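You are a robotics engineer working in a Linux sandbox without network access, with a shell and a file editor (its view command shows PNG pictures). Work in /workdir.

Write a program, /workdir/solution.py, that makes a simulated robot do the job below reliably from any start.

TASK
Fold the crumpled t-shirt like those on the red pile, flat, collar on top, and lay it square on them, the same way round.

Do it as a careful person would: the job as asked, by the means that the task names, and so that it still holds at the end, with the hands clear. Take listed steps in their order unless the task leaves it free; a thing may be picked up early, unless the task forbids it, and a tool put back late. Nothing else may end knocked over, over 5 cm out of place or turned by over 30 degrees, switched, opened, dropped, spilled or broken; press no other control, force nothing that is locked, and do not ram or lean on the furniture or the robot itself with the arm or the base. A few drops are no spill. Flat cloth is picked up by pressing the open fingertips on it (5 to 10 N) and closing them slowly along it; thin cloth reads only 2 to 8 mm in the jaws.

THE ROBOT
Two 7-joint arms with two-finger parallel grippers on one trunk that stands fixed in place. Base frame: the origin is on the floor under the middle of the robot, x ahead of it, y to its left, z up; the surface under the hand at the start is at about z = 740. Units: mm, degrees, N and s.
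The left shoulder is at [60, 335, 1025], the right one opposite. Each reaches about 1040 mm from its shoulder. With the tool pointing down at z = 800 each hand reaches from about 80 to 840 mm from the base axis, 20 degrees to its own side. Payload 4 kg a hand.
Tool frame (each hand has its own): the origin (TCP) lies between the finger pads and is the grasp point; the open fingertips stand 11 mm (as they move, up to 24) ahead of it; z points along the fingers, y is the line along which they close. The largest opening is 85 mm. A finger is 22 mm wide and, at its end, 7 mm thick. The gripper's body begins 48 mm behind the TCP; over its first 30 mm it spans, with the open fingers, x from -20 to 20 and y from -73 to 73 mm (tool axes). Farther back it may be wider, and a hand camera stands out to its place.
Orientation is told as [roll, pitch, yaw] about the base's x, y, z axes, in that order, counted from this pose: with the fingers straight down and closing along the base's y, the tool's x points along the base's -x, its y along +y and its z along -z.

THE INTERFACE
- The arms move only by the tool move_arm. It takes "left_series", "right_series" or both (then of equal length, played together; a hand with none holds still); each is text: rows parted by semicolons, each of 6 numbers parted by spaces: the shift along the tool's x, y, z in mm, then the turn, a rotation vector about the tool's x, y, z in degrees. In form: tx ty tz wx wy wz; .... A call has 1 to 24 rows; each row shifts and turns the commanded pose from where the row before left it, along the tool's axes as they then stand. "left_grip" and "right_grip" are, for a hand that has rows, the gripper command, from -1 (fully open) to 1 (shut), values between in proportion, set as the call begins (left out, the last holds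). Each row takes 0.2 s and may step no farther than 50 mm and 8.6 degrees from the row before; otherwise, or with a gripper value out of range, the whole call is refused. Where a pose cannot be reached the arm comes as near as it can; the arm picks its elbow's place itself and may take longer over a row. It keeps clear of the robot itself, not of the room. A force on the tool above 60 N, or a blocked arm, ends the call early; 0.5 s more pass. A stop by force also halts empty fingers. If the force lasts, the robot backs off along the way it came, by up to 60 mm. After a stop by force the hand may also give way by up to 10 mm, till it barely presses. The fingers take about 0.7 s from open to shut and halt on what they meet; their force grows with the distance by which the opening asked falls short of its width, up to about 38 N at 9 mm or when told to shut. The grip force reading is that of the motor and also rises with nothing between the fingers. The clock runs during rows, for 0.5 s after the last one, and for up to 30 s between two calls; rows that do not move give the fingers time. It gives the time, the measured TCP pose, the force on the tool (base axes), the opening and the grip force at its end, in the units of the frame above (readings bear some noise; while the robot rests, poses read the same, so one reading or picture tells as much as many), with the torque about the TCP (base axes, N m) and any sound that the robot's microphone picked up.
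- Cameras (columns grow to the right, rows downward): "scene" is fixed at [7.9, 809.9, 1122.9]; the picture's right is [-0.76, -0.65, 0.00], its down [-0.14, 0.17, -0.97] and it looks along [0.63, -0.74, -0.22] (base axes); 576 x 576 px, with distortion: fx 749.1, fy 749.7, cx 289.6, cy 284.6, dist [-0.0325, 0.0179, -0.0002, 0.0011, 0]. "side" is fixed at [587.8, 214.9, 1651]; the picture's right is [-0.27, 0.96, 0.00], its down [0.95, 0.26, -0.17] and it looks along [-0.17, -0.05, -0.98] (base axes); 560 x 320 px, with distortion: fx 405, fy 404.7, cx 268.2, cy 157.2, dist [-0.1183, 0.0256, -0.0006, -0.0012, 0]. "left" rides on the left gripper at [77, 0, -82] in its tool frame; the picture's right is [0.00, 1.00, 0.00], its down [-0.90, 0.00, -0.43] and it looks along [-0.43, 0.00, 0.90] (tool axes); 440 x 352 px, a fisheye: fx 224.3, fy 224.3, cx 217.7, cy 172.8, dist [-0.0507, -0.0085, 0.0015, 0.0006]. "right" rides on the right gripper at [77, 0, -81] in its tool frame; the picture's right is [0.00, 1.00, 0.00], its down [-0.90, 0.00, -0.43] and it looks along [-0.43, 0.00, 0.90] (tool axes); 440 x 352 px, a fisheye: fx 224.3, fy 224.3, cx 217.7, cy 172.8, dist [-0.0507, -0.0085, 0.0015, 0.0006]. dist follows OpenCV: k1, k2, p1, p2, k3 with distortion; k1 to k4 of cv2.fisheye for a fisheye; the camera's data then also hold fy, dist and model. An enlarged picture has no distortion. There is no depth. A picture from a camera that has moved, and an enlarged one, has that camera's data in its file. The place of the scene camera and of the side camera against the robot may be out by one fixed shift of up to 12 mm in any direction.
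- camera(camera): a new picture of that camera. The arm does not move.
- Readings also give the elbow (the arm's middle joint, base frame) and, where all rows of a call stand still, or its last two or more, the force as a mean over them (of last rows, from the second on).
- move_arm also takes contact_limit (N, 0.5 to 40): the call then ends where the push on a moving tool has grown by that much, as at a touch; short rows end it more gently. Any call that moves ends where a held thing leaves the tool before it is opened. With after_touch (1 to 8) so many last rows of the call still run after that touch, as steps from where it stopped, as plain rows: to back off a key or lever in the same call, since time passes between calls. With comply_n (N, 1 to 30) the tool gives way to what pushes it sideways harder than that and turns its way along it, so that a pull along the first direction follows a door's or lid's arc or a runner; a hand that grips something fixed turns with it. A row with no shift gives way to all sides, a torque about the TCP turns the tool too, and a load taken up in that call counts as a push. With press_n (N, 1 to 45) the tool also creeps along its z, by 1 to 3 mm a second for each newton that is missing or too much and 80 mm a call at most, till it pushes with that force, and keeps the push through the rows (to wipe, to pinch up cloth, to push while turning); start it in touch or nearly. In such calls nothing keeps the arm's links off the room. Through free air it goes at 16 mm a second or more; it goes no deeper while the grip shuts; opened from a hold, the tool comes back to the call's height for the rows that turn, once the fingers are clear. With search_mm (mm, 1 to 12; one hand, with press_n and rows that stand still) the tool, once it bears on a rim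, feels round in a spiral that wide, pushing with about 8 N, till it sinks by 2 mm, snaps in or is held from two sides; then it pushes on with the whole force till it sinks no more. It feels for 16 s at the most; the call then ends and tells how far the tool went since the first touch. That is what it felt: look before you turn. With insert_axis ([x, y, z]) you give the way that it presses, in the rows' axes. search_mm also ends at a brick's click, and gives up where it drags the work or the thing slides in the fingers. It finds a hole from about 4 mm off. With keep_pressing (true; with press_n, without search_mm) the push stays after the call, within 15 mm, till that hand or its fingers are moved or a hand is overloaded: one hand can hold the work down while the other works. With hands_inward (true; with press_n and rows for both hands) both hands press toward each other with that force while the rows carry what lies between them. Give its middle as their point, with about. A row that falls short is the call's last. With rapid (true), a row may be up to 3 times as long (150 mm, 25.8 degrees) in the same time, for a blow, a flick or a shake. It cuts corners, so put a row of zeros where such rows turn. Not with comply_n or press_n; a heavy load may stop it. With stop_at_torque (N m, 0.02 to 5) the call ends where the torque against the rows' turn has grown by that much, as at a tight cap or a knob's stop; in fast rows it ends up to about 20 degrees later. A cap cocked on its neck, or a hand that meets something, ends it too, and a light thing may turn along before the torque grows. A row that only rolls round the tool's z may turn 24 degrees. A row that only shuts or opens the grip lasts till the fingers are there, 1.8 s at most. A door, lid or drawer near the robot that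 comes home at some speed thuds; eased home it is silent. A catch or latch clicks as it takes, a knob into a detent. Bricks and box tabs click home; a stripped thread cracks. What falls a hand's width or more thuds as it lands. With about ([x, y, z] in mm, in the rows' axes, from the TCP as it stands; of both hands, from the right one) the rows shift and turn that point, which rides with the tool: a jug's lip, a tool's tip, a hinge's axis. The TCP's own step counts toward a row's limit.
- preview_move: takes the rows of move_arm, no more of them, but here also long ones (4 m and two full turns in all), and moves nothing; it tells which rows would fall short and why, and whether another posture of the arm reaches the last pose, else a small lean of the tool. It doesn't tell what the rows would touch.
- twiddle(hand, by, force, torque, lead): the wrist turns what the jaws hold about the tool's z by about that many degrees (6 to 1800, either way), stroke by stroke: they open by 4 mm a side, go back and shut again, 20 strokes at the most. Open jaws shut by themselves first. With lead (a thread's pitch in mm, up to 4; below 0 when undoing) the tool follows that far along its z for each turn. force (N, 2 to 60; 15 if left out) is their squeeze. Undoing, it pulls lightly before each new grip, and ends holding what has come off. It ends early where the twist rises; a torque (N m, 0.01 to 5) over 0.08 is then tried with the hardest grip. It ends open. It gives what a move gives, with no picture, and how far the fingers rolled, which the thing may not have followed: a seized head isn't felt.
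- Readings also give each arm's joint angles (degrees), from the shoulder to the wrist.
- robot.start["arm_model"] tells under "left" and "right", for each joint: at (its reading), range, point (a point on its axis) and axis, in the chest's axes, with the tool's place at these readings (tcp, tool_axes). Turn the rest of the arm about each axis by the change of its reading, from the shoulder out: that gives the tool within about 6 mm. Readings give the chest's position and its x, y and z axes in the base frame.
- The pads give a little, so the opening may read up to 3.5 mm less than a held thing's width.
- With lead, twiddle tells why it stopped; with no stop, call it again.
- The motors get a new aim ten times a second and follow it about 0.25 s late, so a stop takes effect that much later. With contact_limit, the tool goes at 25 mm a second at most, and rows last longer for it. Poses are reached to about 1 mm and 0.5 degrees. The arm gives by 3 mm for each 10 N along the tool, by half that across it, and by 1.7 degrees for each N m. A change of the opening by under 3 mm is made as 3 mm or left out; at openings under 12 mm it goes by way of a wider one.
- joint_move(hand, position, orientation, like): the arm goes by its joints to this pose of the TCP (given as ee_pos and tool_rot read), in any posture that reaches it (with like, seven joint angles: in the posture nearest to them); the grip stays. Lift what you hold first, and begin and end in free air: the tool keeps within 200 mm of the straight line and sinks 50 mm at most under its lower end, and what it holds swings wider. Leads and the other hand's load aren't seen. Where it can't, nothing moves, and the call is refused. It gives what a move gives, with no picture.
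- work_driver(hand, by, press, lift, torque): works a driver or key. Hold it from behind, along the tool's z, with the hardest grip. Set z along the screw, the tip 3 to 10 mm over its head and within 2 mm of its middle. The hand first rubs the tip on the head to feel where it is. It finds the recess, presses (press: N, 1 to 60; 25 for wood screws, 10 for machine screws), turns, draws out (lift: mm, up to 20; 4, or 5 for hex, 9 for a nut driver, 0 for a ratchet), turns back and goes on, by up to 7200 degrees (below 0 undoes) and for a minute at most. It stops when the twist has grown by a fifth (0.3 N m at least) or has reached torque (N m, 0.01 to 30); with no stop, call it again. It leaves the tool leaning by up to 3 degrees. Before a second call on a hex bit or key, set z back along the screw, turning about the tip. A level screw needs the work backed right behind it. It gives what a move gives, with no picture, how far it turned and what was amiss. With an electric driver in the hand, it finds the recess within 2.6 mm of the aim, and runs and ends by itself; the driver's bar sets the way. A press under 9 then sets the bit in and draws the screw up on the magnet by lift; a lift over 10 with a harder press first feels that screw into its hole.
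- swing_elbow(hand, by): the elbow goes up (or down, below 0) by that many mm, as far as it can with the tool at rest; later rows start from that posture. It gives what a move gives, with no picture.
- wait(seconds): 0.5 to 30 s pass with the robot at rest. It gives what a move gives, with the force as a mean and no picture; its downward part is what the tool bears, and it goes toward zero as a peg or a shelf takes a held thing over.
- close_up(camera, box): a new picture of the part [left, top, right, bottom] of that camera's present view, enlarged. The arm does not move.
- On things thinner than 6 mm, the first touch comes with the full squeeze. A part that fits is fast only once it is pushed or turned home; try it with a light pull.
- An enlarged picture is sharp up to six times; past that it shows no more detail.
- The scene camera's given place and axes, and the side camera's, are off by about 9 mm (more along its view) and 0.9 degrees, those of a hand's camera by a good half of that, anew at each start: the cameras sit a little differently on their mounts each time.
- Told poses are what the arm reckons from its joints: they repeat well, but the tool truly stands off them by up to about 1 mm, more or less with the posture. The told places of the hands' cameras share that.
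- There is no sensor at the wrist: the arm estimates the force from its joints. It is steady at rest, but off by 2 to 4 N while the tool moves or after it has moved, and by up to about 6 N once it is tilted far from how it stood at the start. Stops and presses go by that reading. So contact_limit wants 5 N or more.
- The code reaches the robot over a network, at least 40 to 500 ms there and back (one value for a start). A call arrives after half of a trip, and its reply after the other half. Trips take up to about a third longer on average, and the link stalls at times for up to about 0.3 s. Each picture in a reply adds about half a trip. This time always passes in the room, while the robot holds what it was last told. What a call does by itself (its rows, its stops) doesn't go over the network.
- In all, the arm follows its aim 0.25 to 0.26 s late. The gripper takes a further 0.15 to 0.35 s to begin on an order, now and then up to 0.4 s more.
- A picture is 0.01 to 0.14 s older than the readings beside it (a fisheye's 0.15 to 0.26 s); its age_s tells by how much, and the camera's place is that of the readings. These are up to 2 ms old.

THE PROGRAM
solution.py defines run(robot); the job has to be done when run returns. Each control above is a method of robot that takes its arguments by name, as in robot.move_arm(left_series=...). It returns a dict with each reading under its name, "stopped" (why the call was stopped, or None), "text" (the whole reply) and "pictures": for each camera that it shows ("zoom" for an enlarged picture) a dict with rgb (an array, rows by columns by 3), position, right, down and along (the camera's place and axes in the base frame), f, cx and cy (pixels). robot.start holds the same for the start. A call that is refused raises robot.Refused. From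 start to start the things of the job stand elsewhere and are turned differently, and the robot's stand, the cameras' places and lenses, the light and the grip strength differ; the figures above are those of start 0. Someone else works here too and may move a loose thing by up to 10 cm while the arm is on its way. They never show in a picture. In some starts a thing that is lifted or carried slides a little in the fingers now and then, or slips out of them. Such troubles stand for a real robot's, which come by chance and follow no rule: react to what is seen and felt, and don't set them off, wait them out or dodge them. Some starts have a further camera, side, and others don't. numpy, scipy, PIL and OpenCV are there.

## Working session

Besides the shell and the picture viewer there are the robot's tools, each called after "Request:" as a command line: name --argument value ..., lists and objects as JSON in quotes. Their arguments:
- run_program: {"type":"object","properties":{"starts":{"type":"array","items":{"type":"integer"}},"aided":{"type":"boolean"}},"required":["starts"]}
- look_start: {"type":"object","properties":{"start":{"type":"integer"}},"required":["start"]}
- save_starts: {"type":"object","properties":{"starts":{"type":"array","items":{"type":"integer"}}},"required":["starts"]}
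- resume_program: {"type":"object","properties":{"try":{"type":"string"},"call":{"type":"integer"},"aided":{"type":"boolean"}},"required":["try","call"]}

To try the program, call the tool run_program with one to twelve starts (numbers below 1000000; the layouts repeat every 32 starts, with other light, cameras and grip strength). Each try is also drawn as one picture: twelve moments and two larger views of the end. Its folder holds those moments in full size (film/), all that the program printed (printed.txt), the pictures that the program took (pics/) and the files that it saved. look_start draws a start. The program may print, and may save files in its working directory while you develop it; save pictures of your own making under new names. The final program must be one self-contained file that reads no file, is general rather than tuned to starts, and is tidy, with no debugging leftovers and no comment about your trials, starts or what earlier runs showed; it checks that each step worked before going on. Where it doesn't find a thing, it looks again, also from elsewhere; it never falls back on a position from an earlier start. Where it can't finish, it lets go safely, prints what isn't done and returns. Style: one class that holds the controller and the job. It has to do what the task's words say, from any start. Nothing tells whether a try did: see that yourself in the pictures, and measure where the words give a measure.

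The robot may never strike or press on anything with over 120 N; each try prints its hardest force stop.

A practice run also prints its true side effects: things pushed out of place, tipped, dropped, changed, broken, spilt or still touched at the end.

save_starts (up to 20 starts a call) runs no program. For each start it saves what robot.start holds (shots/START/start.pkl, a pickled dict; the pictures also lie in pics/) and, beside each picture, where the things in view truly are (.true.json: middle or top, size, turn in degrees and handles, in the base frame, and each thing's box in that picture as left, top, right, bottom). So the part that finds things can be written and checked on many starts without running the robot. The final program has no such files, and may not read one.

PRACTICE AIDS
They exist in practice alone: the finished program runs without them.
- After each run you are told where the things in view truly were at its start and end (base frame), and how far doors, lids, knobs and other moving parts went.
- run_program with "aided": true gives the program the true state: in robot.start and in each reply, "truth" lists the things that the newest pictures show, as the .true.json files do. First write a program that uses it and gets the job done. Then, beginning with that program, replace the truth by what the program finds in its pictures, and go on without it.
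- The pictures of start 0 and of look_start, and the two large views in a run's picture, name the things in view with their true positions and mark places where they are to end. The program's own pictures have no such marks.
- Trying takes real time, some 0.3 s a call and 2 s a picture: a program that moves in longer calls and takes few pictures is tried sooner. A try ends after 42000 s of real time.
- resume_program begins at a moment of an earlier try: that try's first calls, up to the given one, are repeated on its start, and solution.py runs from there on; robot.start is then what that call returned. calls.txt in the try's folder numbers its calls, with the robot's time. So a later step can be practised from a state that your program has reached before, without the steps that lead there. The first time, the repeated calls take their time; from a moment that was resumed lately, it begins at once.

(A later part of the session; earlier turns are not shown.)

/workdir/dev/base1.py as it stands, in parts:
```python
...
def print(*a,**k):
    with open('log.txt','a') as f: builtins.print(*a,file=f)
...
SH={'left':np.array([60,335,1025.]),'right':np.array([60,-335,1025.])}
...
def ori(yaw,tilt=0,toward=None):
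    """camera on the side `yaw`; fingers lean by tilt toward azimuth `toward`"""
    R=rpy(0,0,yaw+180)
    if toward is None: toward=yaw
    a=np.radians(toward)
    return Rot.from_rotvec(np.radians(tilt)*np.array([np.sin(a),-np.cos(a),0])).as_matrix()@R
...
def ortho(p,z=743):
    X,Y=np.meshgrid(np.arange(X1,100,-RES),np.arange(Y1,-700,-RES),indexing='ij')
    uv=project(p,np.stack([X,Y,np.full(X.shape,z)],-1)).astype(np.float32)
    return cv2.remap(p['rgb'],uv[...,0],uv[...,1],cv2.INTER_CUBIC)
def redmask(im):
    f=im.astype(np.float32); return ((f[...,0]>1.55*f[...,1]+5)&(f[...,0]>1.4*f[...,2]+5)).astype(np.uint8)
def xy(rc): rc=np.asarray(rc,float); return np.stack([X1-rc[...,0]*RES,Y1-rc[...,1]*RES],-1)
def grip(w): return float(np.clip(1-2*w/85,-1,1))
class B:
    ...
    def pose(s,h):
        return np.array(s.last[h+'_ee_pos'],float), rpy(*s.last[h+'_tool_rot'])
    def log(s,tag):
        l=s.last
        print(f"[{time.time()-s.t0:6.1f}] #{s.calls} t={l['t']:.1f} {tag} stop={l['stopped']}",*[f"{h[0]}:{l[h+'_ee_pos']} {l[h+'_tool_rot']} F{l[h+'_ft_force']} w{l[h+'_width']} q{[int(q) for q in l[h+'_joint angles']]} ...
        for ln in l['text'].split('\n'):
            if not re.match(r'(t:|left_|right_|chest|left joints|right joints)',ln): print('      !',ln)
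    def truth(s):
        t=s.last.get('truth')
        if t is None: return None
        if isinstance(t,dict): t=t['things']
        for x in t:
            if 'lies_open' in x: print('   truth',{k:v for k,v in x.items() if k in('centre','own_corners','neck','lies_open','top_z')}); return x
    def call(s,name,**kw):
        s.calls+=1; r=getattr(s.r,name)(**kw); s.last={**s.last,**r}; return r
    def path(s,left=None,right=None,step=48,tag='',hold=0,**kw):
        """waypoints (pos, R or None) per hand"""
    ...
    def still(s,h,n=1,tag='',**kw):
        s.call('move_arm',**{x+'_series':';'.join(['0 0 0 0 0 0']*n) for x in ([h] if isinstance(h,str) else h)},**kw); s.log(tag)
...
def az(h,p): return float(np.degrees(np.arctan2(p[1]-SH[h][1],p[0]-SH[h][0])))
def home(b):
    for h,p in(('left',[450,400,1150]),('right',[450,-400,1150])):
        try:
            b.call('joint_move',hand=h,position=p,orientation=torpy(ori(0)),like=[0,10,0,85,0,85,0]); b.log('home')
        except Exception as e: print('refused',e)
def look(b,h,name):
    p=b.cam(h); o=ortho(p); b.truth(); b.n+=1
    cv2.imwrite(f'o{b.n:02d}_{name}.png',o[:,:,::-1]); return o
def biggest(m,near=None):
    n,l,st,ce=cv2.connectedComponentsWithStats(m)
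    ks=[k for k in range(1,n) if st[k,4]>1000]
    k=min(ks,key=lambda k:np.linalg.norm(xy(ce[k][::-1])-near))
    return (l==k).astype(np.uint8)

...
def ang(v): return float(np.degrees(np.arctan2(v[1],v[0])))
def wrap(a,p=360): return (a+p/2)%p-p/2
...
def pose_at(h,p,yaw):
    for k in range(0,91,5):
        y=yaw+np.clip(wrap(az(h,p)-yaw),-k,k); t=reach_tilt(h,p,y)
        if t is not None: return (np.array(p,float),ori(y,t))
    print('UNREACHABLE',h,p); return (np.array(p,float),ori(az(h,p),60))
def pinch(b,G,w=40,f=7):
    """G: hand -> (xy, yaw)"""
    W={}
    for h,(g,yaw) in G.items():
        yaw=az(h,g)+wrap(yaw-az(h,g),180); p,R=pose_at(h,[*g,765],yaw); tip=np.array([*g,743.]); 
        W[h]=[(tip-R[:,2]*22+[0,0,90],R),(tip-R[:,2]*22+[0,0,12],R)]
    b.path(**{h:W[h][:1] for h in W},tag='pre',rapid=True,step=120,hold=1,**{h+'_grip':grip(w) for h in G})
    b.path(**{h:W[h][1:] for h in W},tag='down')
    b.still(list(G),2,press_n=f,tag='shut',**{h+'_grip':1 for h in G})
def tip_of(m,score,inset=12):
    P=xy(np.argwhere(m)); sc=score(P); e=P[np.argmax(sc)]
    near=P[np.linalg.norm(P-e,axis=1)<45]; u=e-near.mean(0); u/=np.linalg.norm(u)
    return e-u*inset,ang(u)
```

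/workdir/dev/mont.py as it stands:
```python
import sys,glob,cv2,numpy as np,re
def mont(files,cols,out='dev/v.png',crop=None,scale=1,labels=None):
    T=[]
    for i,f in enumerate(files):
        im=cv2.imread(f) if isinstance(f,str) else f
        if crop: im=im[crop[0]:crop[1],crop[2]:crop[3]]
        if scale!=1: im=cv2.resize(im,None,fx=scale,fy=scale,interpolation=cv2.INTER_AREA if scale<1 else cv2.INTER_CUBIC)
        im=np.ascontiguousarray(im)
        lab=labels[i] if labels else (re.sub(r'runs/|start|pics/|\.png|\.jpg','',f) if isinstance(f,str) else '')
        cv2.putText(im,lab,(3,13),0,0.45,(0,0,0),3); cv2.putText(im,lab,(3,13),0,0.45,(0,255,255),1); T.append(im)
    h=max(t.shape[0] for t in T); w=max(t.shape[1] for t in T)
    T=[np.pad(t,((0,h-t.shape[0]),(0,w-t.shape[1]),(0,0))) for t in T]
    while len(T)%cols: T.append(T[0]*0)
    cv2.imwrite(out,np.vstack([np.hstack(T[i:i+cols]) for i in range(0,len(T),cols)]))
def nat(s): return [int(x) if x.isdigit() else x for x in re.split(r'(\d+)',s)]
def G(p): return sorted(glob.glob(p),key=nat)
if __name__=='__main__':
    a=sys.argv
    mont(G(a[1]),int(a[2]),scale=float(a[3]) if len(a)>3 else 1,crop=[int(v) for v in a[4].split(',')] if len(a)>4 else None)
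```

View /workdir/dev/v.png

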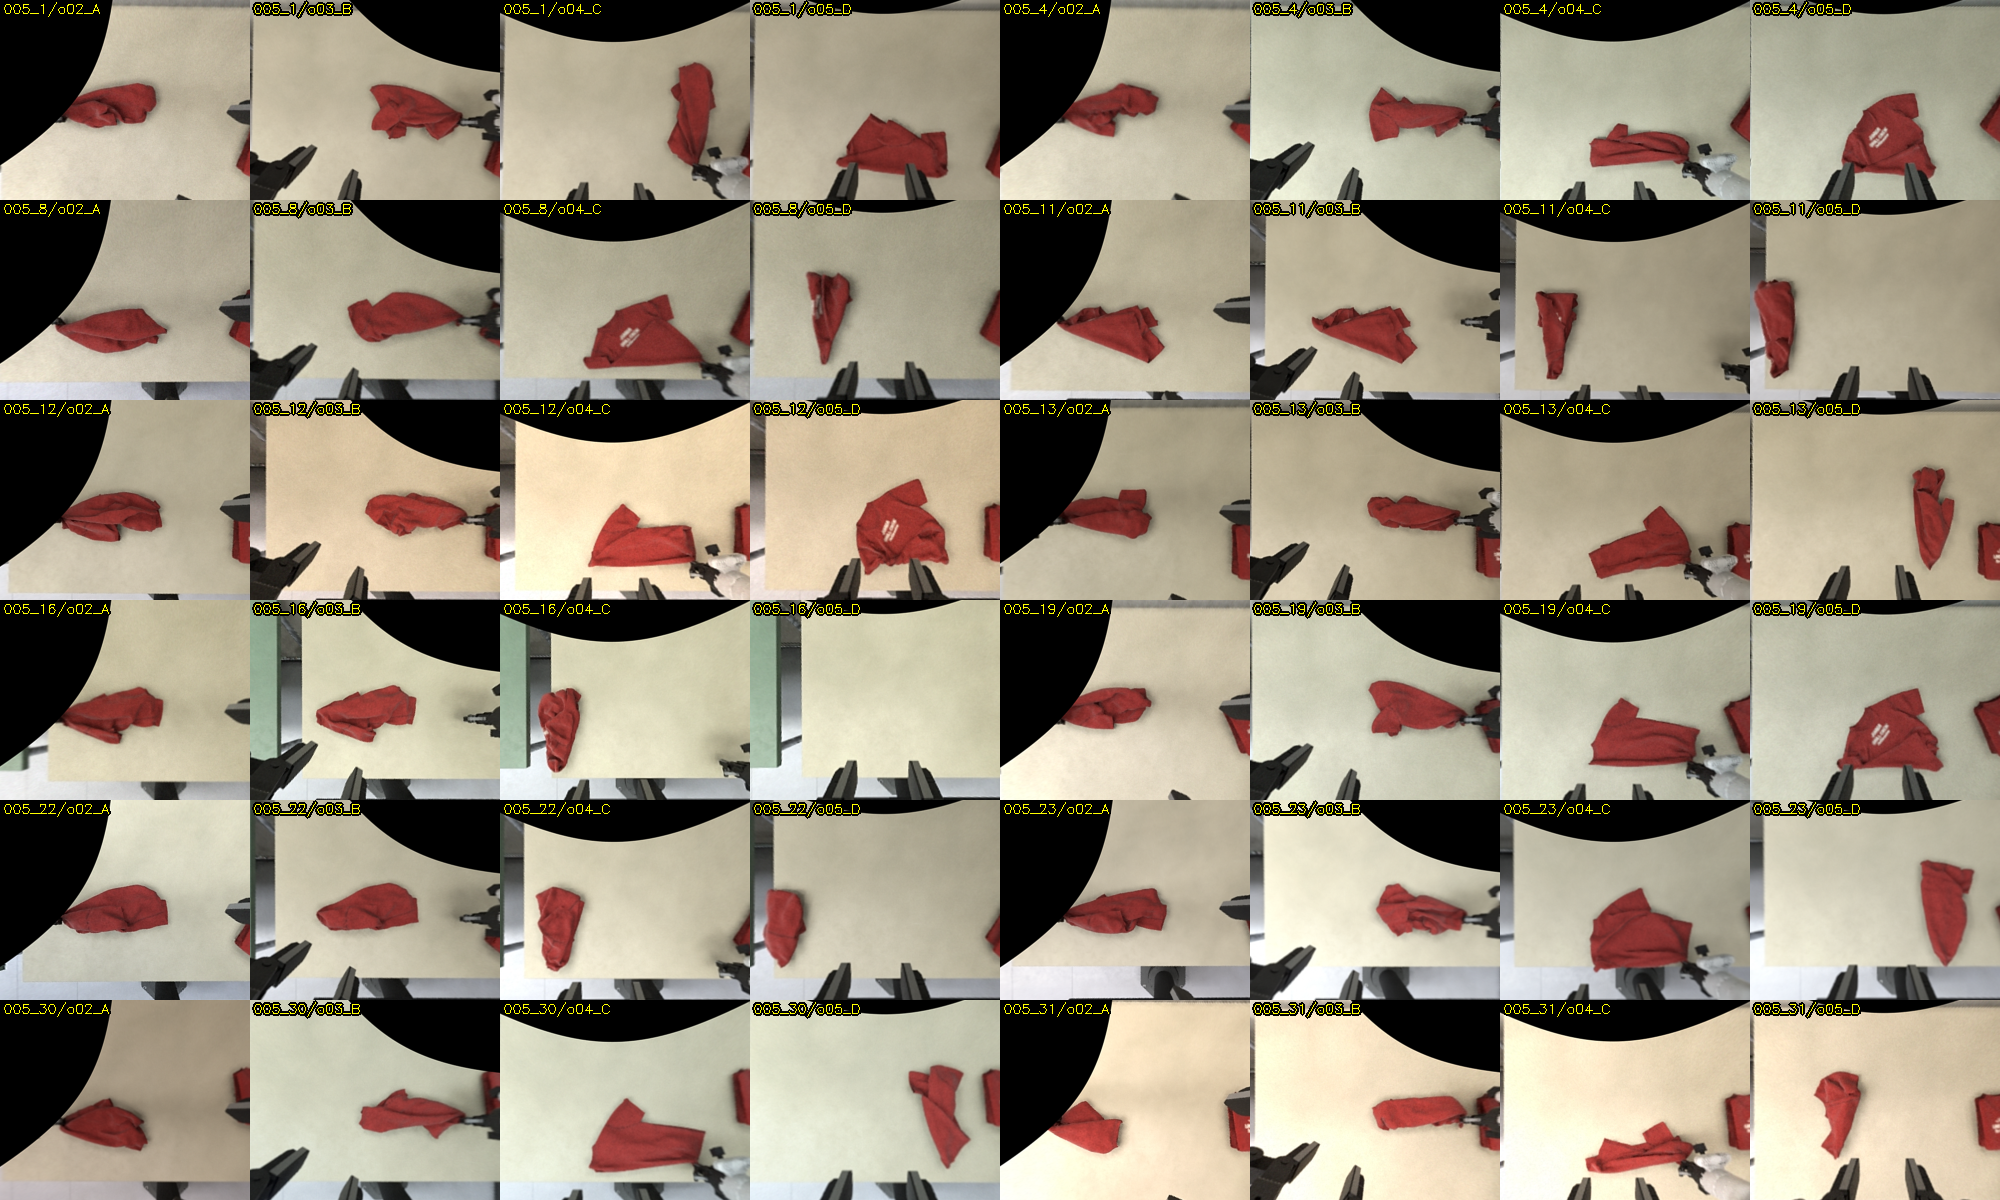

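```bash
cd /workdir; cat > dev/lg.py <<'E'
import re,sys,glob
for d in sorted(glob.glob(sys.argv[1])):
    out=[]
    for ln in open(d+'/log.txt'):
        m=re.match(r'\[ *([\d.]+)\] #(\d+) t=([\d.]+) (.*?) stop=(.*?) l:\[(.*?)\].*?F\[(.*?)\] w([\d.-]+).* r:\[(.*?)\].*?F\[(.*?)\] w([\d.-]+)',ln)
        if m and re.match(sys.argv[2],m[4]): out.append(f"{m[4].split()[0]}:{float(m[8]):.1f}/{float(m[11]):.1f}"+(f"(z{m[6].split(',')[2]}/{m[9].split(',')[2]})" if m[4].startswith('shut') else '')+(f"(F{m[7].split(',')[1]})" if m[4].startswith('rest') else ''))
        if ln.startswith('D '): out.append('D%.0f'%float(ln[2:]))
    print(d[-8:],' '.join(out).replace('/ ','/').replace('z ','z'))
E
python3 dev/lg.py 'runs/005*' 'shut|hang|lift|rest'; python3 - <<'E'
import sys; sys.path.insert(0,'dev')
from mont import *
mont(['runs/005_start8/o04_C.png','runs/005_start12/zoom.png','runs/005_start19/zoom.png','runs/005_start30/o04_C.png','runs/005_start11/o02_A.png','runs/005_start22/o02_A.png'],3,crop=(170,430,340,620),scale=2.2)
E
```

```text
5_start1 shut:2.8/85.2(z772.8/1150.4) hang:2.8/85.2 shut:2.8/3.5(z787.4/767.6) hang:39.5/3.5 shut:0.0/3.5(z766.9/784.8) D358 lift:0.0/3.5 rest:0.0/3.5(F -1.6) D428 shut:3.5/4.5(z768.1/767.2) D327 lift:2.8/4.5 rest:2.8/3.5(F -3.5) D408
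_start11 shut:4.6/85.1(z768.2/1150.3) hang:4.2/85.1 shut:4.2/0.0(z788.2/772.5) hang:39.9/0.0 shut:3.0/0.0(z765.5/789.7) D574 lift:3.0/0.0 rest:3.0/0.0(F -0.1) D643 shut:2.3/0.0(z767.8/780.4) D772 lift:2.3/0.0 rest:2.3/0.0(F -0.4) D882
_start12 shut:3.6/85.1(z765.9/1150.1) hang:2.6/85.1 shut:2.6/2.3(z784.9/769.4) hang:39.9/2.3 shut:3.3/2.3(z767.0/788.7) D359 lift:3.3/2.3 rest:3.3/2.3(F -0.1) D405 shut:1.7/2.3(z765.6/781.9) D351 lift:1.7/2.3 rest:1.7/2.3(F -3.6) D422
_start13 shut:5.1/85.2(z768.9/1149.9) hang:4.5/85.2 shut:4.5/3.3(z789.0/765.9) hang:40.5/3.3 shut:2.4/3.3(z767.1/787.0) D355 lift:2.4/3.3 rest:2.4/3.6(F -2.5) D403 shut:0.0/3.3(z772.2/780.4) D247 lift:0.0/3.3 rest:0.0/3.3(F 0.2) D356
_start16 shut:2.1/85.1(z768.7/1150.0) hang:2.1/85.1 shut:2.1/0.0(z788.6/772.6) hang:40.0/0.0 shut:2.8/0.0(z766.6/790.8) D554 lift:2.8/0.0 rest:2.8/0.0(F 1.5) D624 shut:3.7/0.0(z766.3/779.8) D665 lift:3.7/0.0 rest:3.7/0.0(F 3.1) D776
_start19 shut:3.6/85.1(z770.7/1150.0) hang:3.6/85.1 shut:3.6/5.3(z786.2/768.6) hang:40.3/5.0 shut:3.6/5.0(z767.2/788.0) D365 lift:3.6/5.0 rest:3.3/5.0(F -3.2) D390 shut:2.3/4.3(z767.5/780.3) D364 lift:2.3/5.0 rest:2.3/5.0(F -1.1) D411
_start22 shut:2.1/85.3(z766.3/1150.1) hang:2.1/85.3 shut:2.1/0.0(z789.3/766.4) hang:39.9/0.0 shut:3.6/0.0(z766.3/787.7) D551 lift:3.6/0.0 rest:3.6/0.0(F -0.7) D620 shut:2.7/0.0(z766.0/780.9) D719 lift:2.1/0.0 rest:2.1/0.0(F -1.0) D830
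_start23 shut:2.3/85.3(z767.2/1150.3) hang:2.1/85.3 shut:2.1/3.6(z788.6/768.3) hang:39.9/3.6 shut:4.4/3.6(z769.9/788.0) D316 lift:4.4/3.6 rest:4.4/3.6(F -3.6) D348 shut:0.0/3.6(z772.2/779.9) D337 lift:0.0/3.6 rest:0.0/3.6(F -1.4) D446
_start30 shut:2.8/85.2(z769.2/1150.4) hang:2.8/85.2 shut:2.8/3.2(z783.0/771.1) hang:40.8/3.2 shut:3.2/3.2(z766.4/787.7) D381 lift:2.8/3.2 rest:2.4/3.2(F -5.3) D427 shut:1.6/3.2(z766.3/780.7) D364 lift:1.2/2.8 rest:0.0/2.8(F -2.8) D458
_start31 shut:3.5/85.2(z766.7/1150.1) hang:3.2/85.2 shut:3.2/4.0(z786.6/769.7) hang:40.5/3.5 shut:4.5/3.5(z767.8/786.4) D333 lift:4.0/3.5 rest:4.5/3.5(F -4.5) D343 shut:1.5/0.0(z768.5/766.1) D328 lift:1.2/0.0 rest:1.2/0.0(F -0.2) D438
5_start4 shut:2.4/85.2(z772.6/1150.2) hang:2.0/85.2 shut:2.0/3.6(z787.6/767.7) hang:40.0/3.2 shut:4.0/3.2(z767.8/785.9) D342 lift:3.6/3.2 rest:3.6/3.2(F -5.6) D369 shut:3.2/3.2(z766.4/779.3) D303 lift:3.2/3.2 rest:3.2/3.2(F -4.9) D344
5_start8 shut:4.3/85.1(z767.9/1150.2) hang:4.3/85.1 shut:4.3/2.9(z785.2/770.0) hang:40.3/2.3 shut:2.0/2.3(z767.8/787.5) D429 lift:2.0/2.3 rest:2.0/2.9(F -3.7) D490 shut:2.0/0.0(z769.3/765.9) D397 lift:2.0/0.0 rest:2.0/0.0(F -0.7) D506
```

View /workdir/dev/v.png

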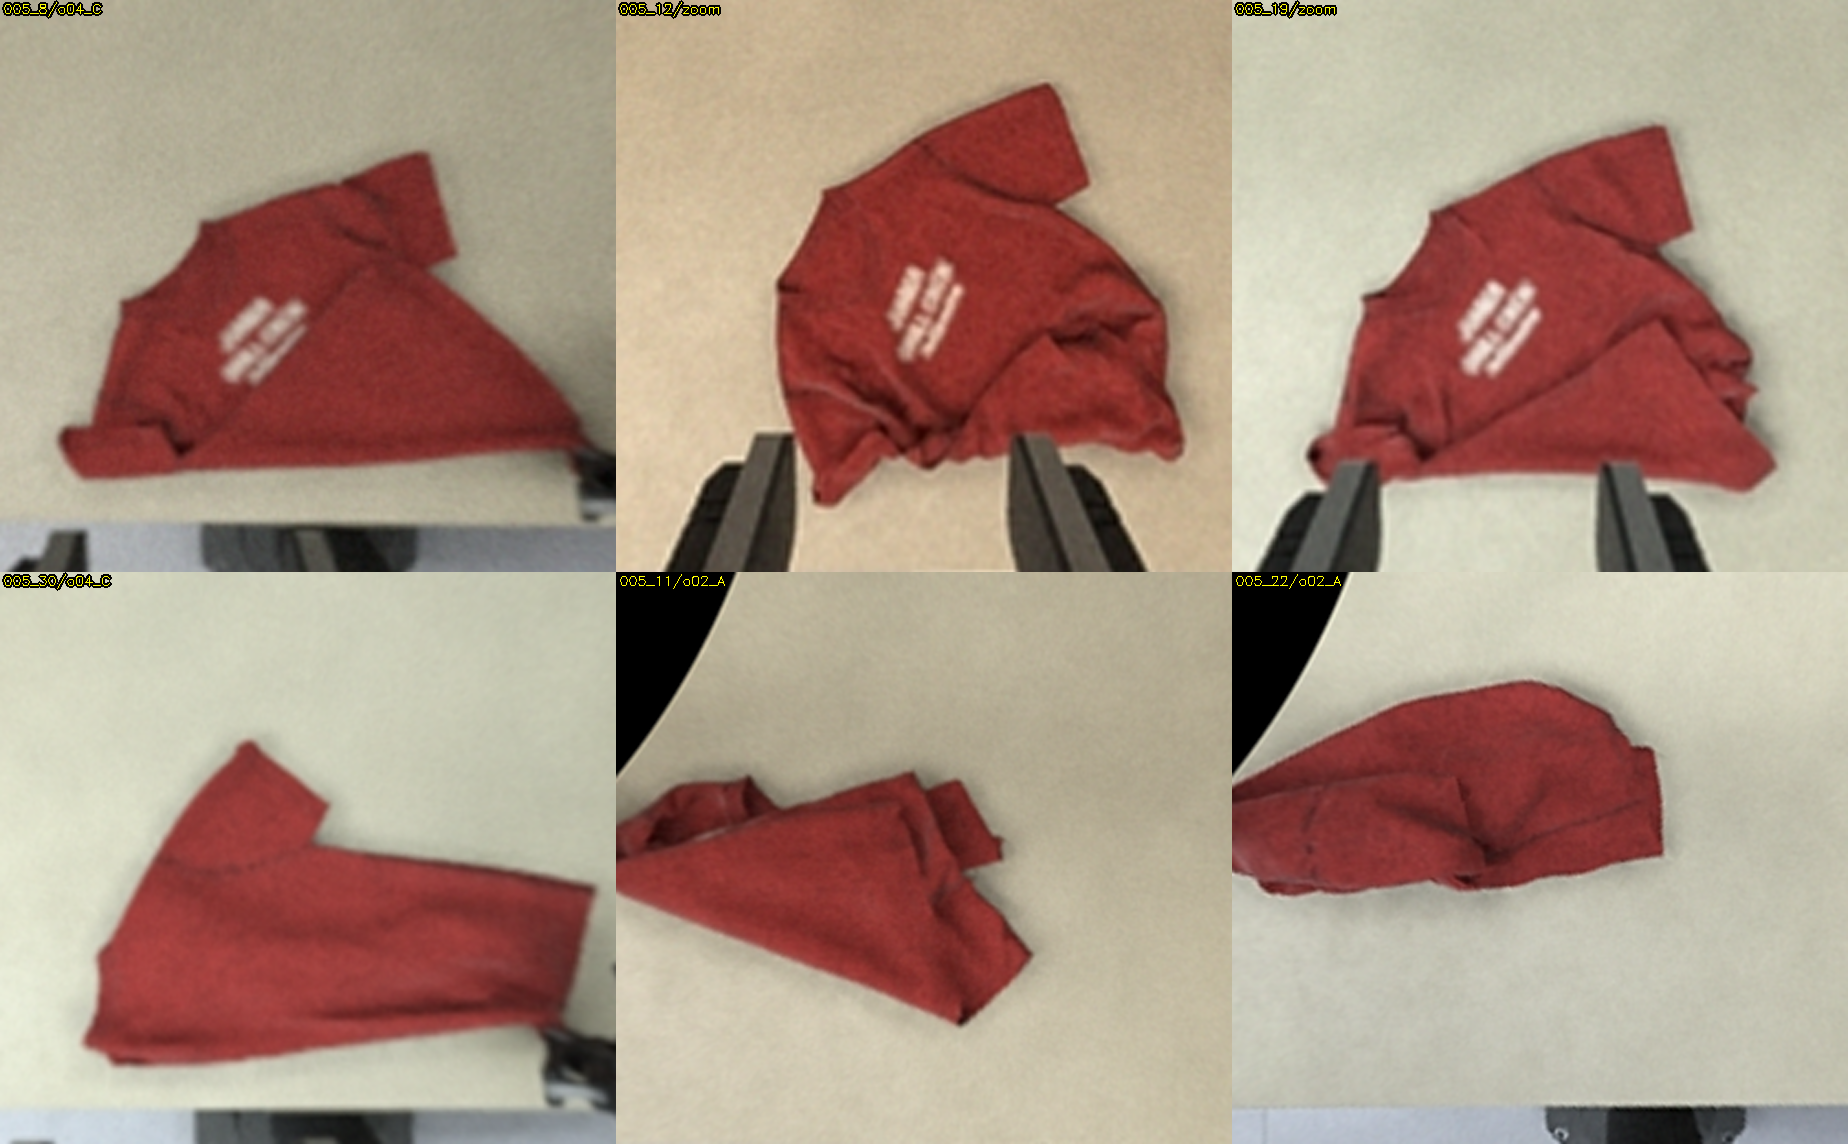

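```bash
cd /workdir; python3 - <<'E'
s=open('dev/base1.py').read()
a=s.index('def pinch('); b=s.index('def tip_of')
s=s[:a]+'''F=dict(rapid=True,step=130)
def pinch(b,G,w=36,f=7,fast=False):
    """G: hand -> (xy, yaw)"""
    W={}
    for h,(g,yaw) in G.items():
        yaw=az(h,g)+wrap(yaw-az(h,g),180); p,R=pose_at(h,[*g,765],yaw); tip=np.array([*g,741.]); 
        t=np.arccos(-R[2,2]); base=tip-R[:,2]*23+[0,0,11*np.sin(t)]
        W[h]=[(base+[0,0,70],R),(base+[0,0,-0.5 if fast else 2],R)]
    b.path(**{h:W[h][:1] for h in W},tag='pre',**F,**{h+'_grip':grip(w) for h in G})
    b.path(**{h:W[h][1:] for h in W},tag='down')
    b.still(list(G),1,**({} if fast else {'press_n':f}),tag='shut',**{h+'_grip':1 for h in G})
    return all(b.last[h+'_width']>0.6 for h in G)
def yaw_of(R): return ang(R[:2,0]) if np.linalg.norm(R[:2,0])>0.2 else ang(R[:2,2])
def corner(m,p,inset=20):
    """grasp point and direction for the corner near p"""
    P=xy(np.argwhere(m)); p=np.array(p[:2]); near=P[np.linalg.norm(P-p,axis=1)<50]; u=p-near.mean(0); u/=np.linalg.norm(u)
    return p-u*inset,ang(u)
'''+s[b:]
open('dev/base1.py','w').write(s)
E
cat dev/base1.py > solution.py; cat >> solution.py <<'E'
def run(robot):
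    b=B(robot); t=b.truth(); c=np.array(t['centre']); k=[1,4,8,11,13,19,30,31,12,23,17,5].index(b.id)
    py=min(x['centre'][1] for x in robot.start['truth']['things']) if isinstance(robot.start['truth'],dict) else min(x['centre'][1] for x in robot.start['truth'])
    yc=max(py+440,110); fast=k%3==0
    home(b); BOTH=['left','right']
    def see(h,name):
        o=look(b,h,name); t=b.truth(); return biggest(redmask(o),np.array(t['centre'][:2])),np.array(t['own_corners'])[:,:2]
    def take(G):
        for inset in(20,30,40):
            todo={h:corner(m,p,inset) for h,(m,p) in G.items() if inset==20 or b.last[h+'_width']<0.6}
            if pinch(b,todo,fast=fast and inset==20): return
            print('MISS',inset)
        raise SystemExit
    def rel(hs,then):
        b.still(hs,1,**{h+'_grip':grip(36) for h in hs},tag='open')
        b.path(**{h:[(b.pose(h)[0]+[0,0,110],None),then[h]] for h in hs},tag='up',**F,hold=1)
    VIEW=([450,yc+30,1240],ori(0,12)); PARK=([380,-380,1100],ori(0,0))
    def two(D,L,mode,ang0=90):
        l,r=b.pose('left'),b.pose('right'); turn=wrap(90-ang((l[0]-r[0])[:2])); D0=min(D,np.linalg.norm((l[0]-r[0])[:2]))
        yw={'left':wrap(yaw_of(l[1])+turn),'right':wrap(yaw_of(r[1])+turn)}; print('two',D,D0,turn,yw)
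        yw={h:np.clip(v,-80,80) for h,v in yw.items()}
        def at(x,z,D,t):
            o={}
            for h,s in(('left',1),('right',-1)):
                p=[x,yc+s*D/2,z]
                for tt in range(t,65,3):
                    R=ori(yw[h],tt,az(h,p)*0.7)
                    if np.linalg.norm(p-309.5*R[:,2]-SH[h])<715: break
                o[h]=(p,R)
            return o
        def seq(*A): return {h:[a[h] for a in A] for h in SH}
        up=dict(left=(l[0]+[0,0,90],None),right=(r[0]+[0,0,90],None)); top=770+L+20
        if mode=='in':
            b.path(**seq(up,at(600,top,D,20),at(340+L+30,top-30,D,20)),tag='lift',step=49)
            b.path(**seq(at(420,830,D,0),at(340,775,D,0)),tag='lay')
        elif mode=='out':
            b.path(**seq(up,at(420,top,D,10),at(300,top-30,D,0)),tag='lift',step=49)
            b.path(**seq(at(300+L-40,830,D,0),at(330+L,775,D,0)),tag='lay')
        elif mode=='fling':
            b.path(**seq(up,at(420,top,D,20)),tag='lift',step=49)
            b.path(**seq(at(720,top-40,D,30),at(480,860,D,5),at(340,778,D,0)),tag='fling',rapid=True,step=145)
    b.path(right=[pose_at('right',[c[0]-20,c[1]-40,1150],20)],tag='look',**F,hold=1)
    m,C=see('right','heap')
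    u=C[3]-c[:2]; g,d=tip_of(m,lambda P:P@u,16)
    if not pinch(b,{'right':(g,d)}): return
    b.path(right=[([*g,900],None),([500,yc+130,1150],ori(40,40)),([500,yc+240,1270],ori(45,52)),pose_at('right',[500,yc-80,900],20),pose_at('right',[500,yc-240,785],0)],left=[([400,yc+500,1150],None)],tag='hang lay')
    b.path(left=[([450,yc+180,1150],ori(-30,15))],tag='look',**F,hold=1)
    m,C=see('left','B'); H=b.pose('right')[0][:2]
    dist=np.linalg.norm(C-H,axis=1); j=2 if dist[2]>dist[1]-5 else 1
    take({'left':(m,C[j])})
    if j==1:
        two(470,300,'in'); rel(['left'],{'left':VIEW}); m,C=see('left','C'); take({'left':(m,C[2])})
    two(440,340,['in','fling'][k%2]); rel(BOTH,{'left':VIEW,'right':PARK}); m,C=see('left','SS')
    def pair(i,j):
        if C[i][1]<C[j][1]: i,j=j,i
        take({'left':(m,C[i]),'right':(m,C[j])})
    pair(0,1); two(290,420,['in','fling','out'][k//4]); rel(BOTH,{'left':VIEW,'right':PARK}); m,C=see('left','HH')
    r=b.call('close_up',camera='left',box=[60,0,380,260]); cv2.imwrite('zoom1.png',ortho(r['pictures']['zoom'])[:,:,::-1])
E
```

```text
(no output)
```

Request:
run_program --starts '[1,4,8,11,13,19,30,31,12,23,17,5]' --aided true

```text
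start 1: the program ran to its end; ended at 71 s after 28 calls; force stops 0; side effects: none; picture: runs/006_start1/film.png
truly, at the start (base frame, mm): red kids t-shirt middle [451.0, -53.0, 766.0], its own corners (two of the hem, then the upper outer ends) [[467.0, -63.0, 741.0], [445.0, 0.0, 741.0], [430.0, 40.0, 745.0], [502.0, -138.0, 741.0]], the middle of its top edge [472.0, 60.0, 741.0], 24% lying open; folded kids t-shirt middle [396.0, -361.0, 771.0], turned -109.0 degrees; folded kids t-shirt middle [406.0, -359.0, 750.0], turned -112.0 degrees
truly, at the end (base frame, mm): red kids t-shirt middle [521.0, 95.0, 745.0], its own corners (two of the hem, then the upper outer ends) [[360.0, -47.0, 758.0], [346.0, 261.0, 768.0], [653.0, 322.0, 752.0], [607.0, -135.0, 747.0]], the middle of its top edge [718.0, 77.0, 744.0], 88% lying open; folded kids t-shirt middle [396.0, -361.0, 771.0], turned -109.0 degrees; folded kids t-shirt middle [406.0, -359.0, 750.0], turned -112.0 degrees

start 4: the program ran to its end; ended at 78 s after 28 calls; force stops 0; side effects: none; picture: runs/006_start4/film.png
truly, at the start (base frame, mm): red kids t-shirt middle [492.0, 9.0, 766.0], its own corners (two of the hem, then the upper outer ends) [[507.0, -4.0, 741.0], [494.0, 62.0, 741.0], [486.0, 103.0, 745.0], [530.0, -83.0, 741.0]], the middle of its top edge [531.0, 117.0, 741.0], 24% lying open; folded kids t-shirt middle [530.0, -348.0, 771.0], turned -123.0 degrees; folded kids t-shirt middle [538.0, -346.0, 750.0], turned -125.0 degrees
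truly, at the end (base frame, mm): red kids t-shirt middle [520.0, 100.0, 746.0], its own corners (two of the hem, then the upper outer ends) [[353.0, -45.0, 758.0], [359.0, 260.0, 761.0], [647.0, 321.0, 752.0], [619.0, -56.0, 778.0]], the middle of its top edge [717.0, 81.0, 746.0], 82% lying open; folded kids t-shirt middle [530.0, -348.0, 771.0], turned -123.0 degrees; folded kids t-shirt middle [538.0, -346.0, 750.0], turned -125.0 degrees

start 8: the program ran to its end; ended at 72 s after 28 calls; force stops 0; side effects: none; picture: runs/006_start8/film.png
truly, at the start (base frame, mm): red kids t-shirt middle [578.0, 24.0, 766.0], its own corners (two of the hem, then the upper outer ends) [[596.0, 18.0, 741.0], [559.0, 74.0, 741.0], [536.0, 109.0, 745.0], [648.0, -47.0, 741.0]], the middle of its top edge [572.0, 138.0, 741.0], 24% lying open; folded kids t-shirt middle [520.0, -338.0, 771.0], turned -112.0 degrees; folded kids t-shirt middle [529.0, -334.0, 750.0], turned -115.0 degrees
truly, at the end (base frame, mm): red kids t-shirt middle [516.0, 104.0, 744.0], its own corners (two of the hem, then the upper outer ends) [[360.0, -42.0, 765.0], [347.0, 254.0, 768.0], [631.0, 338.0, 746.0], [613.0, -133.0, 750.0]], the middle of its top edge [714.0, 97.0, 742.0], 90% lying open; folded kids t-shirt middle [520.0, -338.0, 771.0], turned -112.0 degrees; folded kids t-shirt middle [529.0, -334.0, 750.0], turned -115.0 degrees

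start 11: the program crashed; ended at 50 s after 19 calls; force stops 0; side effects: none; picture: runs/006_start11/film.png
truly, at the start (base frame, mm): red kids t-shirt middle [455.0, -17.0, 766.0], its own corners (two of the hem, then the upper outer ends) [[472.0, -24.0, 741.0], [440.0, 34.0, 741.0], [419.0, 71.0, 745.0], [519.0, -93.0, 741.0]], the middle of its top edge [458.0, 98.0, 741.0], 24% lying open; folded kids t-shirt middle [544.0, -444.0, 771.0], turned -68.0 degrees; folded kids t-shirt middle [552.0, -436.0, 750.0], turned -70.0 degrees
truly, at the end (base frame, mm): red kids t-shirt middle [376.0, 268.0, 759.0], its own corners (two of the hem, then the upper outer ends) [[442.0, 131.0, 745.0], [530.0, 342.0, 742.0], [446.0, 364.0, 741.0], [379.0, 294.0, 799.0]], the middle of its top edge [320.0, 219.0, 742.0], 38% lying open; folded kids t-shirt middle [544.0, -444.0, 771.0], turned -68.0 degrees; folded kids t-shirt middle [552.0, -436.0, 750.0], turned -70.0 degrees
solution.py:124: RuntimeWarning: invalid value encountered in arccos
  t=np.arccos(-R[2,2]); base=tip-R[:,2]*23+[0,0,11*np.sin(t)]
Traceback (most recent call last):
  File "solution.py", line 195, in run
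    pair(0,1); two(290,420,['in','fling','out'][k//4]); rel(BOTH,{'left':VIEW,'right':PARK}); m,C=see('left','HH')
    ~~~~^^^^^
  File "solution.py", line 194, in pair
    take({'left':(m,C[i]),'right':(m,C[j])})
    ~~~~^^^^^^^^^^^^^^^^^^^^^^^^^^^^^^^^^^^^
  File "solution.py", line 149, in take
    if pinch(b,todo,fast=fast and inset==20): return
       ~~~~~^^^^^^^^^^^^^^^^^^^^^^^^^^^^^^^^
  File "solution.py", line 126, in pinch
    b.path(**{h:W[h][:1] for h in W},tag='pre',**F,**{h+'_grip':grip(w) for h in G})
    ~~~~~~^^^^^^^^^^^^^^^^^^^^^^^^^^^^^^^^^^^^^^^^^^^^^^^^^^^^^^^^^^^^^^^^^^^^^^^^^^
  File "solution.py", line 67, in path
    n=max(n,int(np.ceil(np.linalg.norm(tg[h][0]-cur[h][0])/step)),int(np.ceil(np.degrees(Rot.from_matrix(cur[h][1].T@tg[h][1]).magnitude())/ang)))
            ~~~^^^^^^^^^^^^^^^^^^^^^^^^^^^^^^^^^^^^^^^^^^^^^^^^^^
ValueError: cannot convert float NaN to integer

start 13: the program ran to its end; ended at 92 s after 36 calls; force stops 0; side effects: none; picture: runs/006_start13/film.png
truly, at the start (base frame, mm): red kids t-shirt middle [375.0, 17.0, 766.0], its own corners (two of the hem, then the upper outer ends) [[389.0, 4.0, 741.0], [381.0, 71.0, 741.0], [375.0, 112.0, 745.0], [406.0, -77.0, 741.0]], the middle of its top edge [421.0, 123.0, 741.0], 24% lying open; folded kids t-shirt middle [406.0, -319.0, 771.0], turned -89.0 degrees; folded kids t-shirt middle [416.0, -315.0, 750.0], turned -92.0 degrees
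truly, at the end (base frame, mm): red kids t-shirt middle [496.0, 138.0, 746.0], its own corners (two of the hem, then the upper outer ends) [[357.0, -5.0, 758.0], [360.0, 280.0, 752.0], [587.0, 318.0, 741.0], [588.0, -64.0, 749.0]], the middle of its top edge [694.0, 146.0, 742.0], 76% lying open; folded kids t-shirt middle [406.0, -319.0, 771.0], turned -89.0 degrees; folded kids t-shirt middle [416.0, -315.0, 750.0], turned -92.0 degrees

start 19: the program crashed; ended at 51 s after 19 calls; force stops 0; side effects: none; picture: runs/006_start19/film.png
truly, at the start (base frame, mm): red kids t-shirt middle [514.0, 41.0, 766.0], its own corners (two of the hem, then the upper outer ends) [[533.0, 37.0, 741.0], [491.0, 89.0, 741.0], [465.0, 122.0, 745.0], [590.0, -23.0, 741.0]], the middle of its top edge [499.0, 155.0, 741.0], 24% lying open; folded kids t-shirt middle [511.0, -313.0, 771.0], turned -66.0 degrees; folded kids t-shirt middle [519.0, -307.0, 750.0], turned -68.0 degrees
truly, at the end (base frame, mm): red kids t-shirt middle [400.0, 79.0, 746.0], its own corners (two of the hem, then the upper outer ends) [[570.0, -108.0, 751.0], [617.0, 200.0, 744.0], [322.0, 334.0, 744.0], [336.0, -107.0, 757.0]], the middle of its top edge [392.0, 108.0, 746.0], 72% lying open; folded kids t-shirt middle [511.0, -313.0, 771.0], turned -66.0 degrees; folded kids t-shirt middle [519.0, -307.0, 750.0], turned -68.0 degrees
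solution.py:124: RuntimeWarning: invalid value encountered in arccos
  t=np.arccos(-R[2,2]); base=tip-R[:,2]*23+[0,0,11*np.sin(t)]
Traceback (most recent call last):
  File "solution.py", line 195, in run
    pair(0,1); two(290,420,['in','fling','out'][k//4]); rel(BOTH,{'left':VIEW,'right':PARK}); m,C=see('left','HH')
    ~~~~^^^^^
  File "solution.py", line 194, in pair
    take({'left':(m,C[i]),'right':(m,C[j])})
    ~~~~^^^^^^^^^^^^^^^^^^^^^^^^^^^^^^^^^^^^
  File "solution.py", line 149, in take
    if pinch(b,todo,fast=fast and inset==20): return
       ~~~~~^^^^^^^^^^^^^^^^^^^^^^^^^^^^^^^^
  File "solution.py", line 126, in pinch
    b.path(**{h:W[h][:1] for h in W},tag='pre',**F,**{h+'_grip':grip(w) for h in G})
    ~~~~~~^^^^^^^^^^^^^^^^^^^^^^^^^^^^^^^^^^^^^^^^^^^^^^^^^^^^^^^^^^^^^^^^^^^^^^^^^^
  File "solution.py", line 67, in path
    n=max(n,int(np.ceil(np.linalg.norm(tg[h][0]-cur[h][0])/step)),int(np.ceil(np.degrees(Rot.from_matrix(cur[h][1].T@tg[h][1]).magnitude())/ang)))
            ~~~^^^^^^^^^^^^^^^^^^^^^^^^^^^^^^^^^^^^^^^^^^^^^^^^^^
ValueError: cannot convert float NaN to integer

start 30: the program ran to its end; ended at 88 s after 28 calls; force stops 0; side effects: none; picture: runs/006_start30/film.png
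truly, at the start (base frame, mm): red kids t-shirt middle [549.0, -49.0, 766.0], its own corners (two of the hem, then the upper outer ends) [[565.0, -59.0, 741.0], [543.0, 4.0, 741.0], [530.0, 44.0, 745.0], [598.0, -135.0, 741.0]], the middle of its top edge [573.0, 64.0, 741.0], 24% lying open; folded kids t-shirt middle [621.0, -324.0, 771.0], turned -83.0 degrees; folded kids t-shirt middle [633.0, -315.0, 750.0], turned -86.0 degrees
truly, at the end (base frame, mm): red kids t-shirt middle [515.0, 105.0, 746.0], its own corners (two of the hem, then the upper outer ends) [[350.0, -52.0, 767.0], [356.0, 255.0, 769.0], [638.0, 327.0, 750.0], [543.0, 4.0, 741.0]], the middle of its top edge [712.0, 84.0, 742.0], 78% lying open; folded kids t-shirt middle [621.0, -324.0, 771.0], turned -83.0 degrees; folded kids t-shirt middle [633.0, -315.0, 750.0], turned -86.0 degrees

start 31: the program ran to its end; ended at 95 s after 36 calls; force stops 0; side effects: none; picture: runs/006_start31/film.png
truly, at the start (base frame, mm): red kids t-shirt middle [451.0, 38.0, 766.0], its own corners (two of the hem, then the upper outer ends) [[465.0, 26.0, 741.0], [454.0, 92.0, 741.0], [447.0, 133.0, 745.0], [485.0, -54.0, 741.0]], the middle of its top edge [493.0, 145.0, 741.0], 24% lying open; folded kids t-shirt middle [516.0, -302.0, 771.0], turned -83.0 degrees; folded kids t-shirt middle [528.0, -293.0, 750.0], turned -86.0 degrees
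truly, at the end (base frame, mm): red kids t-shirt middle [516.0, 120.0, 744.0], its own corners (two of the hem, then the upper outer ends) [[360.0, -12.0, 769.0], [352.0, 293.0, 762.0], [640.0, 352.0, 749.0], [619.0, -63.0, 741.0]], the middle of its top edge [712.0, 102.0, 742.0], 89% lying open; folded kids t-shirt middle [516.0, -302.0, 771.0], turned -83.0 degrees; folded kids t-shirt middle [528.0, -293.0, 750.0], turned -86.0 degrees

start 12: the program ran to its end; ended at 23 s after 7 calls; force stops 1, the hardest at 60 N; side effects: promo pile is still touched; picture: runs/006_start12/film.png
truly, at the start (base frame, mm): red kids t-shirt middle [498.0, -101.0, 766.0], its own corners (two of the hem, then the upper outer ends) [[512.0, -114.0, 741.0], [503.0, -48.0, 741.0], [497.0, -6.0, 745.0], [530.0, -195.0, 741.0]], the middle of its top edge [543.0, 5.0, 741.0], 24% lying open; folded kids t-shirt middle [471.0, -324.0, 771.0], turned -90.0 degrees; folded kids t-shirt middle [481.0, -321.0, 750.0], turned -93.0 degrees
truly, at the end (base frame, mm): red kids t-shirt middle [498.0, -101.0, 766.0], its own corners (two of the hem, then the upper outer ends) [[512.0, -114.0, 741.0], [503.0, -48.0, 741.0], [497.0, -6.0, 745.0], [530.0, -195.0, 741.0]], the middle of its top edge [543.0, 5.0, 741.0], 24% lying open; folded kids t-shirt middle [481.0, -321.0, 769.0], turned -87.0 degrees; folded kids t-shirt middle [487.0, -317.0, 750.0], turned -90.0 degrees

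start 23: the program ran to its end; ended at 66 s after 28 calls; force stops 0; side effects: none; picture: runs/006_start23/film.png
truly, at the start (base frame, mm): red kids t-shirt middle [603.0, -99.0, 766.0], its own corners (two of the hem, then the upper outer ends) [[622.0, -103.0, 741.0], [581.0, -50.0, 741.0], [555.0, -17.0, 745.0], [678.0, -164.0, 741.0]], the middle of its top edge [589.0, 15.0, 741.0], 24% lying open; folded kids t-shirt middle [504.0, -396.0, 771.0], turned -70.0 degrees; folded kids t-shirt middle [512.0, -386.0, 750.0], turned -73.0 degrees
truly, at the end (base frame, mm): red kids t-shirt middle [545.0, 110.0, 745.0], its own corners (two of the hem, then the upper outer ends) [[766.0, -55.0, 750.0], [769.0, 264.0, 745.0], [456.0, 345.0, 742.0], [463.0, -108.0, 741.0]], the middle of its top edge [345.0, 112.0, 743.0], 94% lying open; folded kids t-shirt middle [504.0, -396.0, 771.0], turned -70.0 degrees; folded kids t-shirt middle [512.0, -386.0, 750.0], turned -73.0 degrees

start 17: the program ran to its end; ended at 81 s after 28 calls; force stops 0; side effects: none; picture: runs/006_start17/film.png
truly, at the start (base frame, mm): red kids t-shirt middle [576.0, 70.0, 766.0], its own corners (two of the hem, then the upper outer ends) [[594.0, 65.0, 741.0], [554.0, 119.0, 741.0], [529.0, 152.0, 745.0], [649.0, 3.0, 741.0]], the middle of its top edge [564.0, 184.0, 741.0], 24% lying open; folded kids t-shirt middle [651.0, -277.0, 771.0], turned -61.0 degrees; folded kids t-shirt middle [657.0, -272.0, 750.0], turned -63.0 degrees
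truly, at the end (base frame, mm): red kids t-shirt middle [556.0, 162.0, 745.0], its own corners (two of the hem, then the upper outer ends) [[786.0, 20.0, 743.0], [767.0, 327.0, 751.0], [456.0, 321.0, 741.0], [457.0, -38.0, 746.0]], the middle of its top edge [363.0, 152.0, 742.0], 90% lying open; folded kids t-shirt middle [651.0, -277.0, 771.0], turned -61.0 degrees

start 5: the program ran to its end; ended at 96 s after 36 calls; force stops 0; side effects: none; picture: runs/006_start5/film.png
truly, at the start (base frame, mm): red kids t-shirt middle [516.0, 113.0, 766.0], its own corners (two of the hem, then the upper outer ends) [[534.0, 110.0, 741.0], [491.0, 161.0, 741.0], [464.0, 193.0, 745.0], [593.0, 52.0, 741.0]], the middle of its top edge [496.0, 227.0, 741.0], 24% lying open; folded kids t-shirt middle [599.0, -186.0, 771.0], turned -93.0 degrees; folded kids t-shirt middle [609.0, -186.0, 750.0], turned -96.0 degrees
truly, at the end (base frame, mm): red kids t-shirt middle [555.0, 241.0, 746.0], its own corners (two of the hem, then the upper outer ends) [[775.0, 102.0, 747.0], [763.0, 383.0, 748.0], [475.0, 429.0, 741.0], [472.0, 94.0, 741.0]], the middle of its top edge [362.0, 242.0, 742.0], 85% lying open; folded kids t-shirt middle [599.0, -186.0, 771.0], turned -93.0 degrees
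```

```bash
cd /workdir; python3 dev/lg.py 'runs/006*' 'shut|lift'; grep -c MISS runs/006*/log.txt; python3 - <<'E'
import sys,os; sys.path.insert(0,'dev')
from mont import *
fs=[]
for i in [1,4,8,11,13,19,30,31,12,23,17,5]:
    for n in ['B','C','SS','HH']:
        g=G(f'runs/006_start{i}/o*_{n}.png'); fs.append(g[0] if g else np.zeros((500,900,3),np.uint8))
mont(fs,8,crop=(100,450,260,680),scale=0.58)
E
```

```text
6_start1 shut:85.2/4.5(z1150.1/767.1) shut:4.0/4.5(z764.1/782.8) lift:4.0/4.5 shut:3.2/4.0(z766.0/766.1) lift:3.2/4.0
_start11 shut:85.1/3.4(z1150.3/768.1) shut:5.7/3.0(z773.3/782.0) lift:6.5/4.6
_start12 shut:85.1/0.0(z1150.0/800.6)
_start13 shut:85.2/5.7(z1149.9/767.4) shut:2.7/4.8(z766.1/782.5) lift:2.4/4.8 shut:3.6/4.8(z765.9/774.4) lift:3.6/4.8 shut:3.9/3.3(z765.9/766.3) lift:3.9/3.3
_start17 shut:85.2/5.2(z1150.0/767.3) shut:6.8/4.5(z766.0/856.7) lift:6.5/4.5 shut:3.5/4.5(z766.4/766.4) lift:3.2/4.5
_start19 shut:85.1/4.3(z1149.8/768.2) shut:5.3/4.0(z766.8/782.1) lift:3.6/4.0
_start23 shut:85.3/4.0(z1150.0/767.8) shut:3.1/4.0(z766.7/781.2) lift:3.1/4.0 shut:2.7/4.8(z766.9/766.6) lift:2.7/4.8
_start30 shut:85.2/8.4(z1149.9/767.3) shut:4.8/4.8(z771.3/781.5) lift:4.0/4.8 shut:3.6/3.2(z766.1/766.3) lift:2.0/3.2
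_start31 shut:85.2/2.8(z1150.1/767.7) shut:2.8/2.5(z765.8/781.9) lift:2.0/2.5 shut:2.8/2.5(z765.4/774.7) lift:2.8/2.5 shut:3.2/2.8(z765.2/766.4) lift:3.2/2.8
6_start4 shut:85.2/7.2(z1150.0/767.5) shut:4.8/4.4(z767.4/782.5) lift:4.4/4.4 shut:2.4/4.0(z766.4/766.2) lift:2.4/4.0
6_start5 shut:85.2/4.5(z1150.5/767.6) shut:3.2/4.0(z775.7/766.4) lift:2.0/4.5 shut:4.5/2.0(z769.7/902.4) lift:4.0/2.0 shut:2.5/2.8(z766.0/767.4) lift:2.5/3.2
6_start8 shut:85.1/4.9(z1150.2/768.2) shut:3.6/4.9(z767.8/782.0) lift:3.6/4.9 shut:2.9/3.6(z766.4/766.2) lift:2.9/3.6
runs/006_start1/log.txt:0
runs/006_start11/log.txt:0
runs/006_start12/log.txt:0
runs/006_start13/log.txt:0
runs/006_start17/log.txt:0
runs/006_start19/log.txt:0
runs/006_start23/log.txt:0
runs/006_start30/log.txt:0
runs/006_start31/log.txt:0
runs/006_start4/log.txt:0
runs/006_start5/log.txt:0
runs/006_start8/log.txt:0
```

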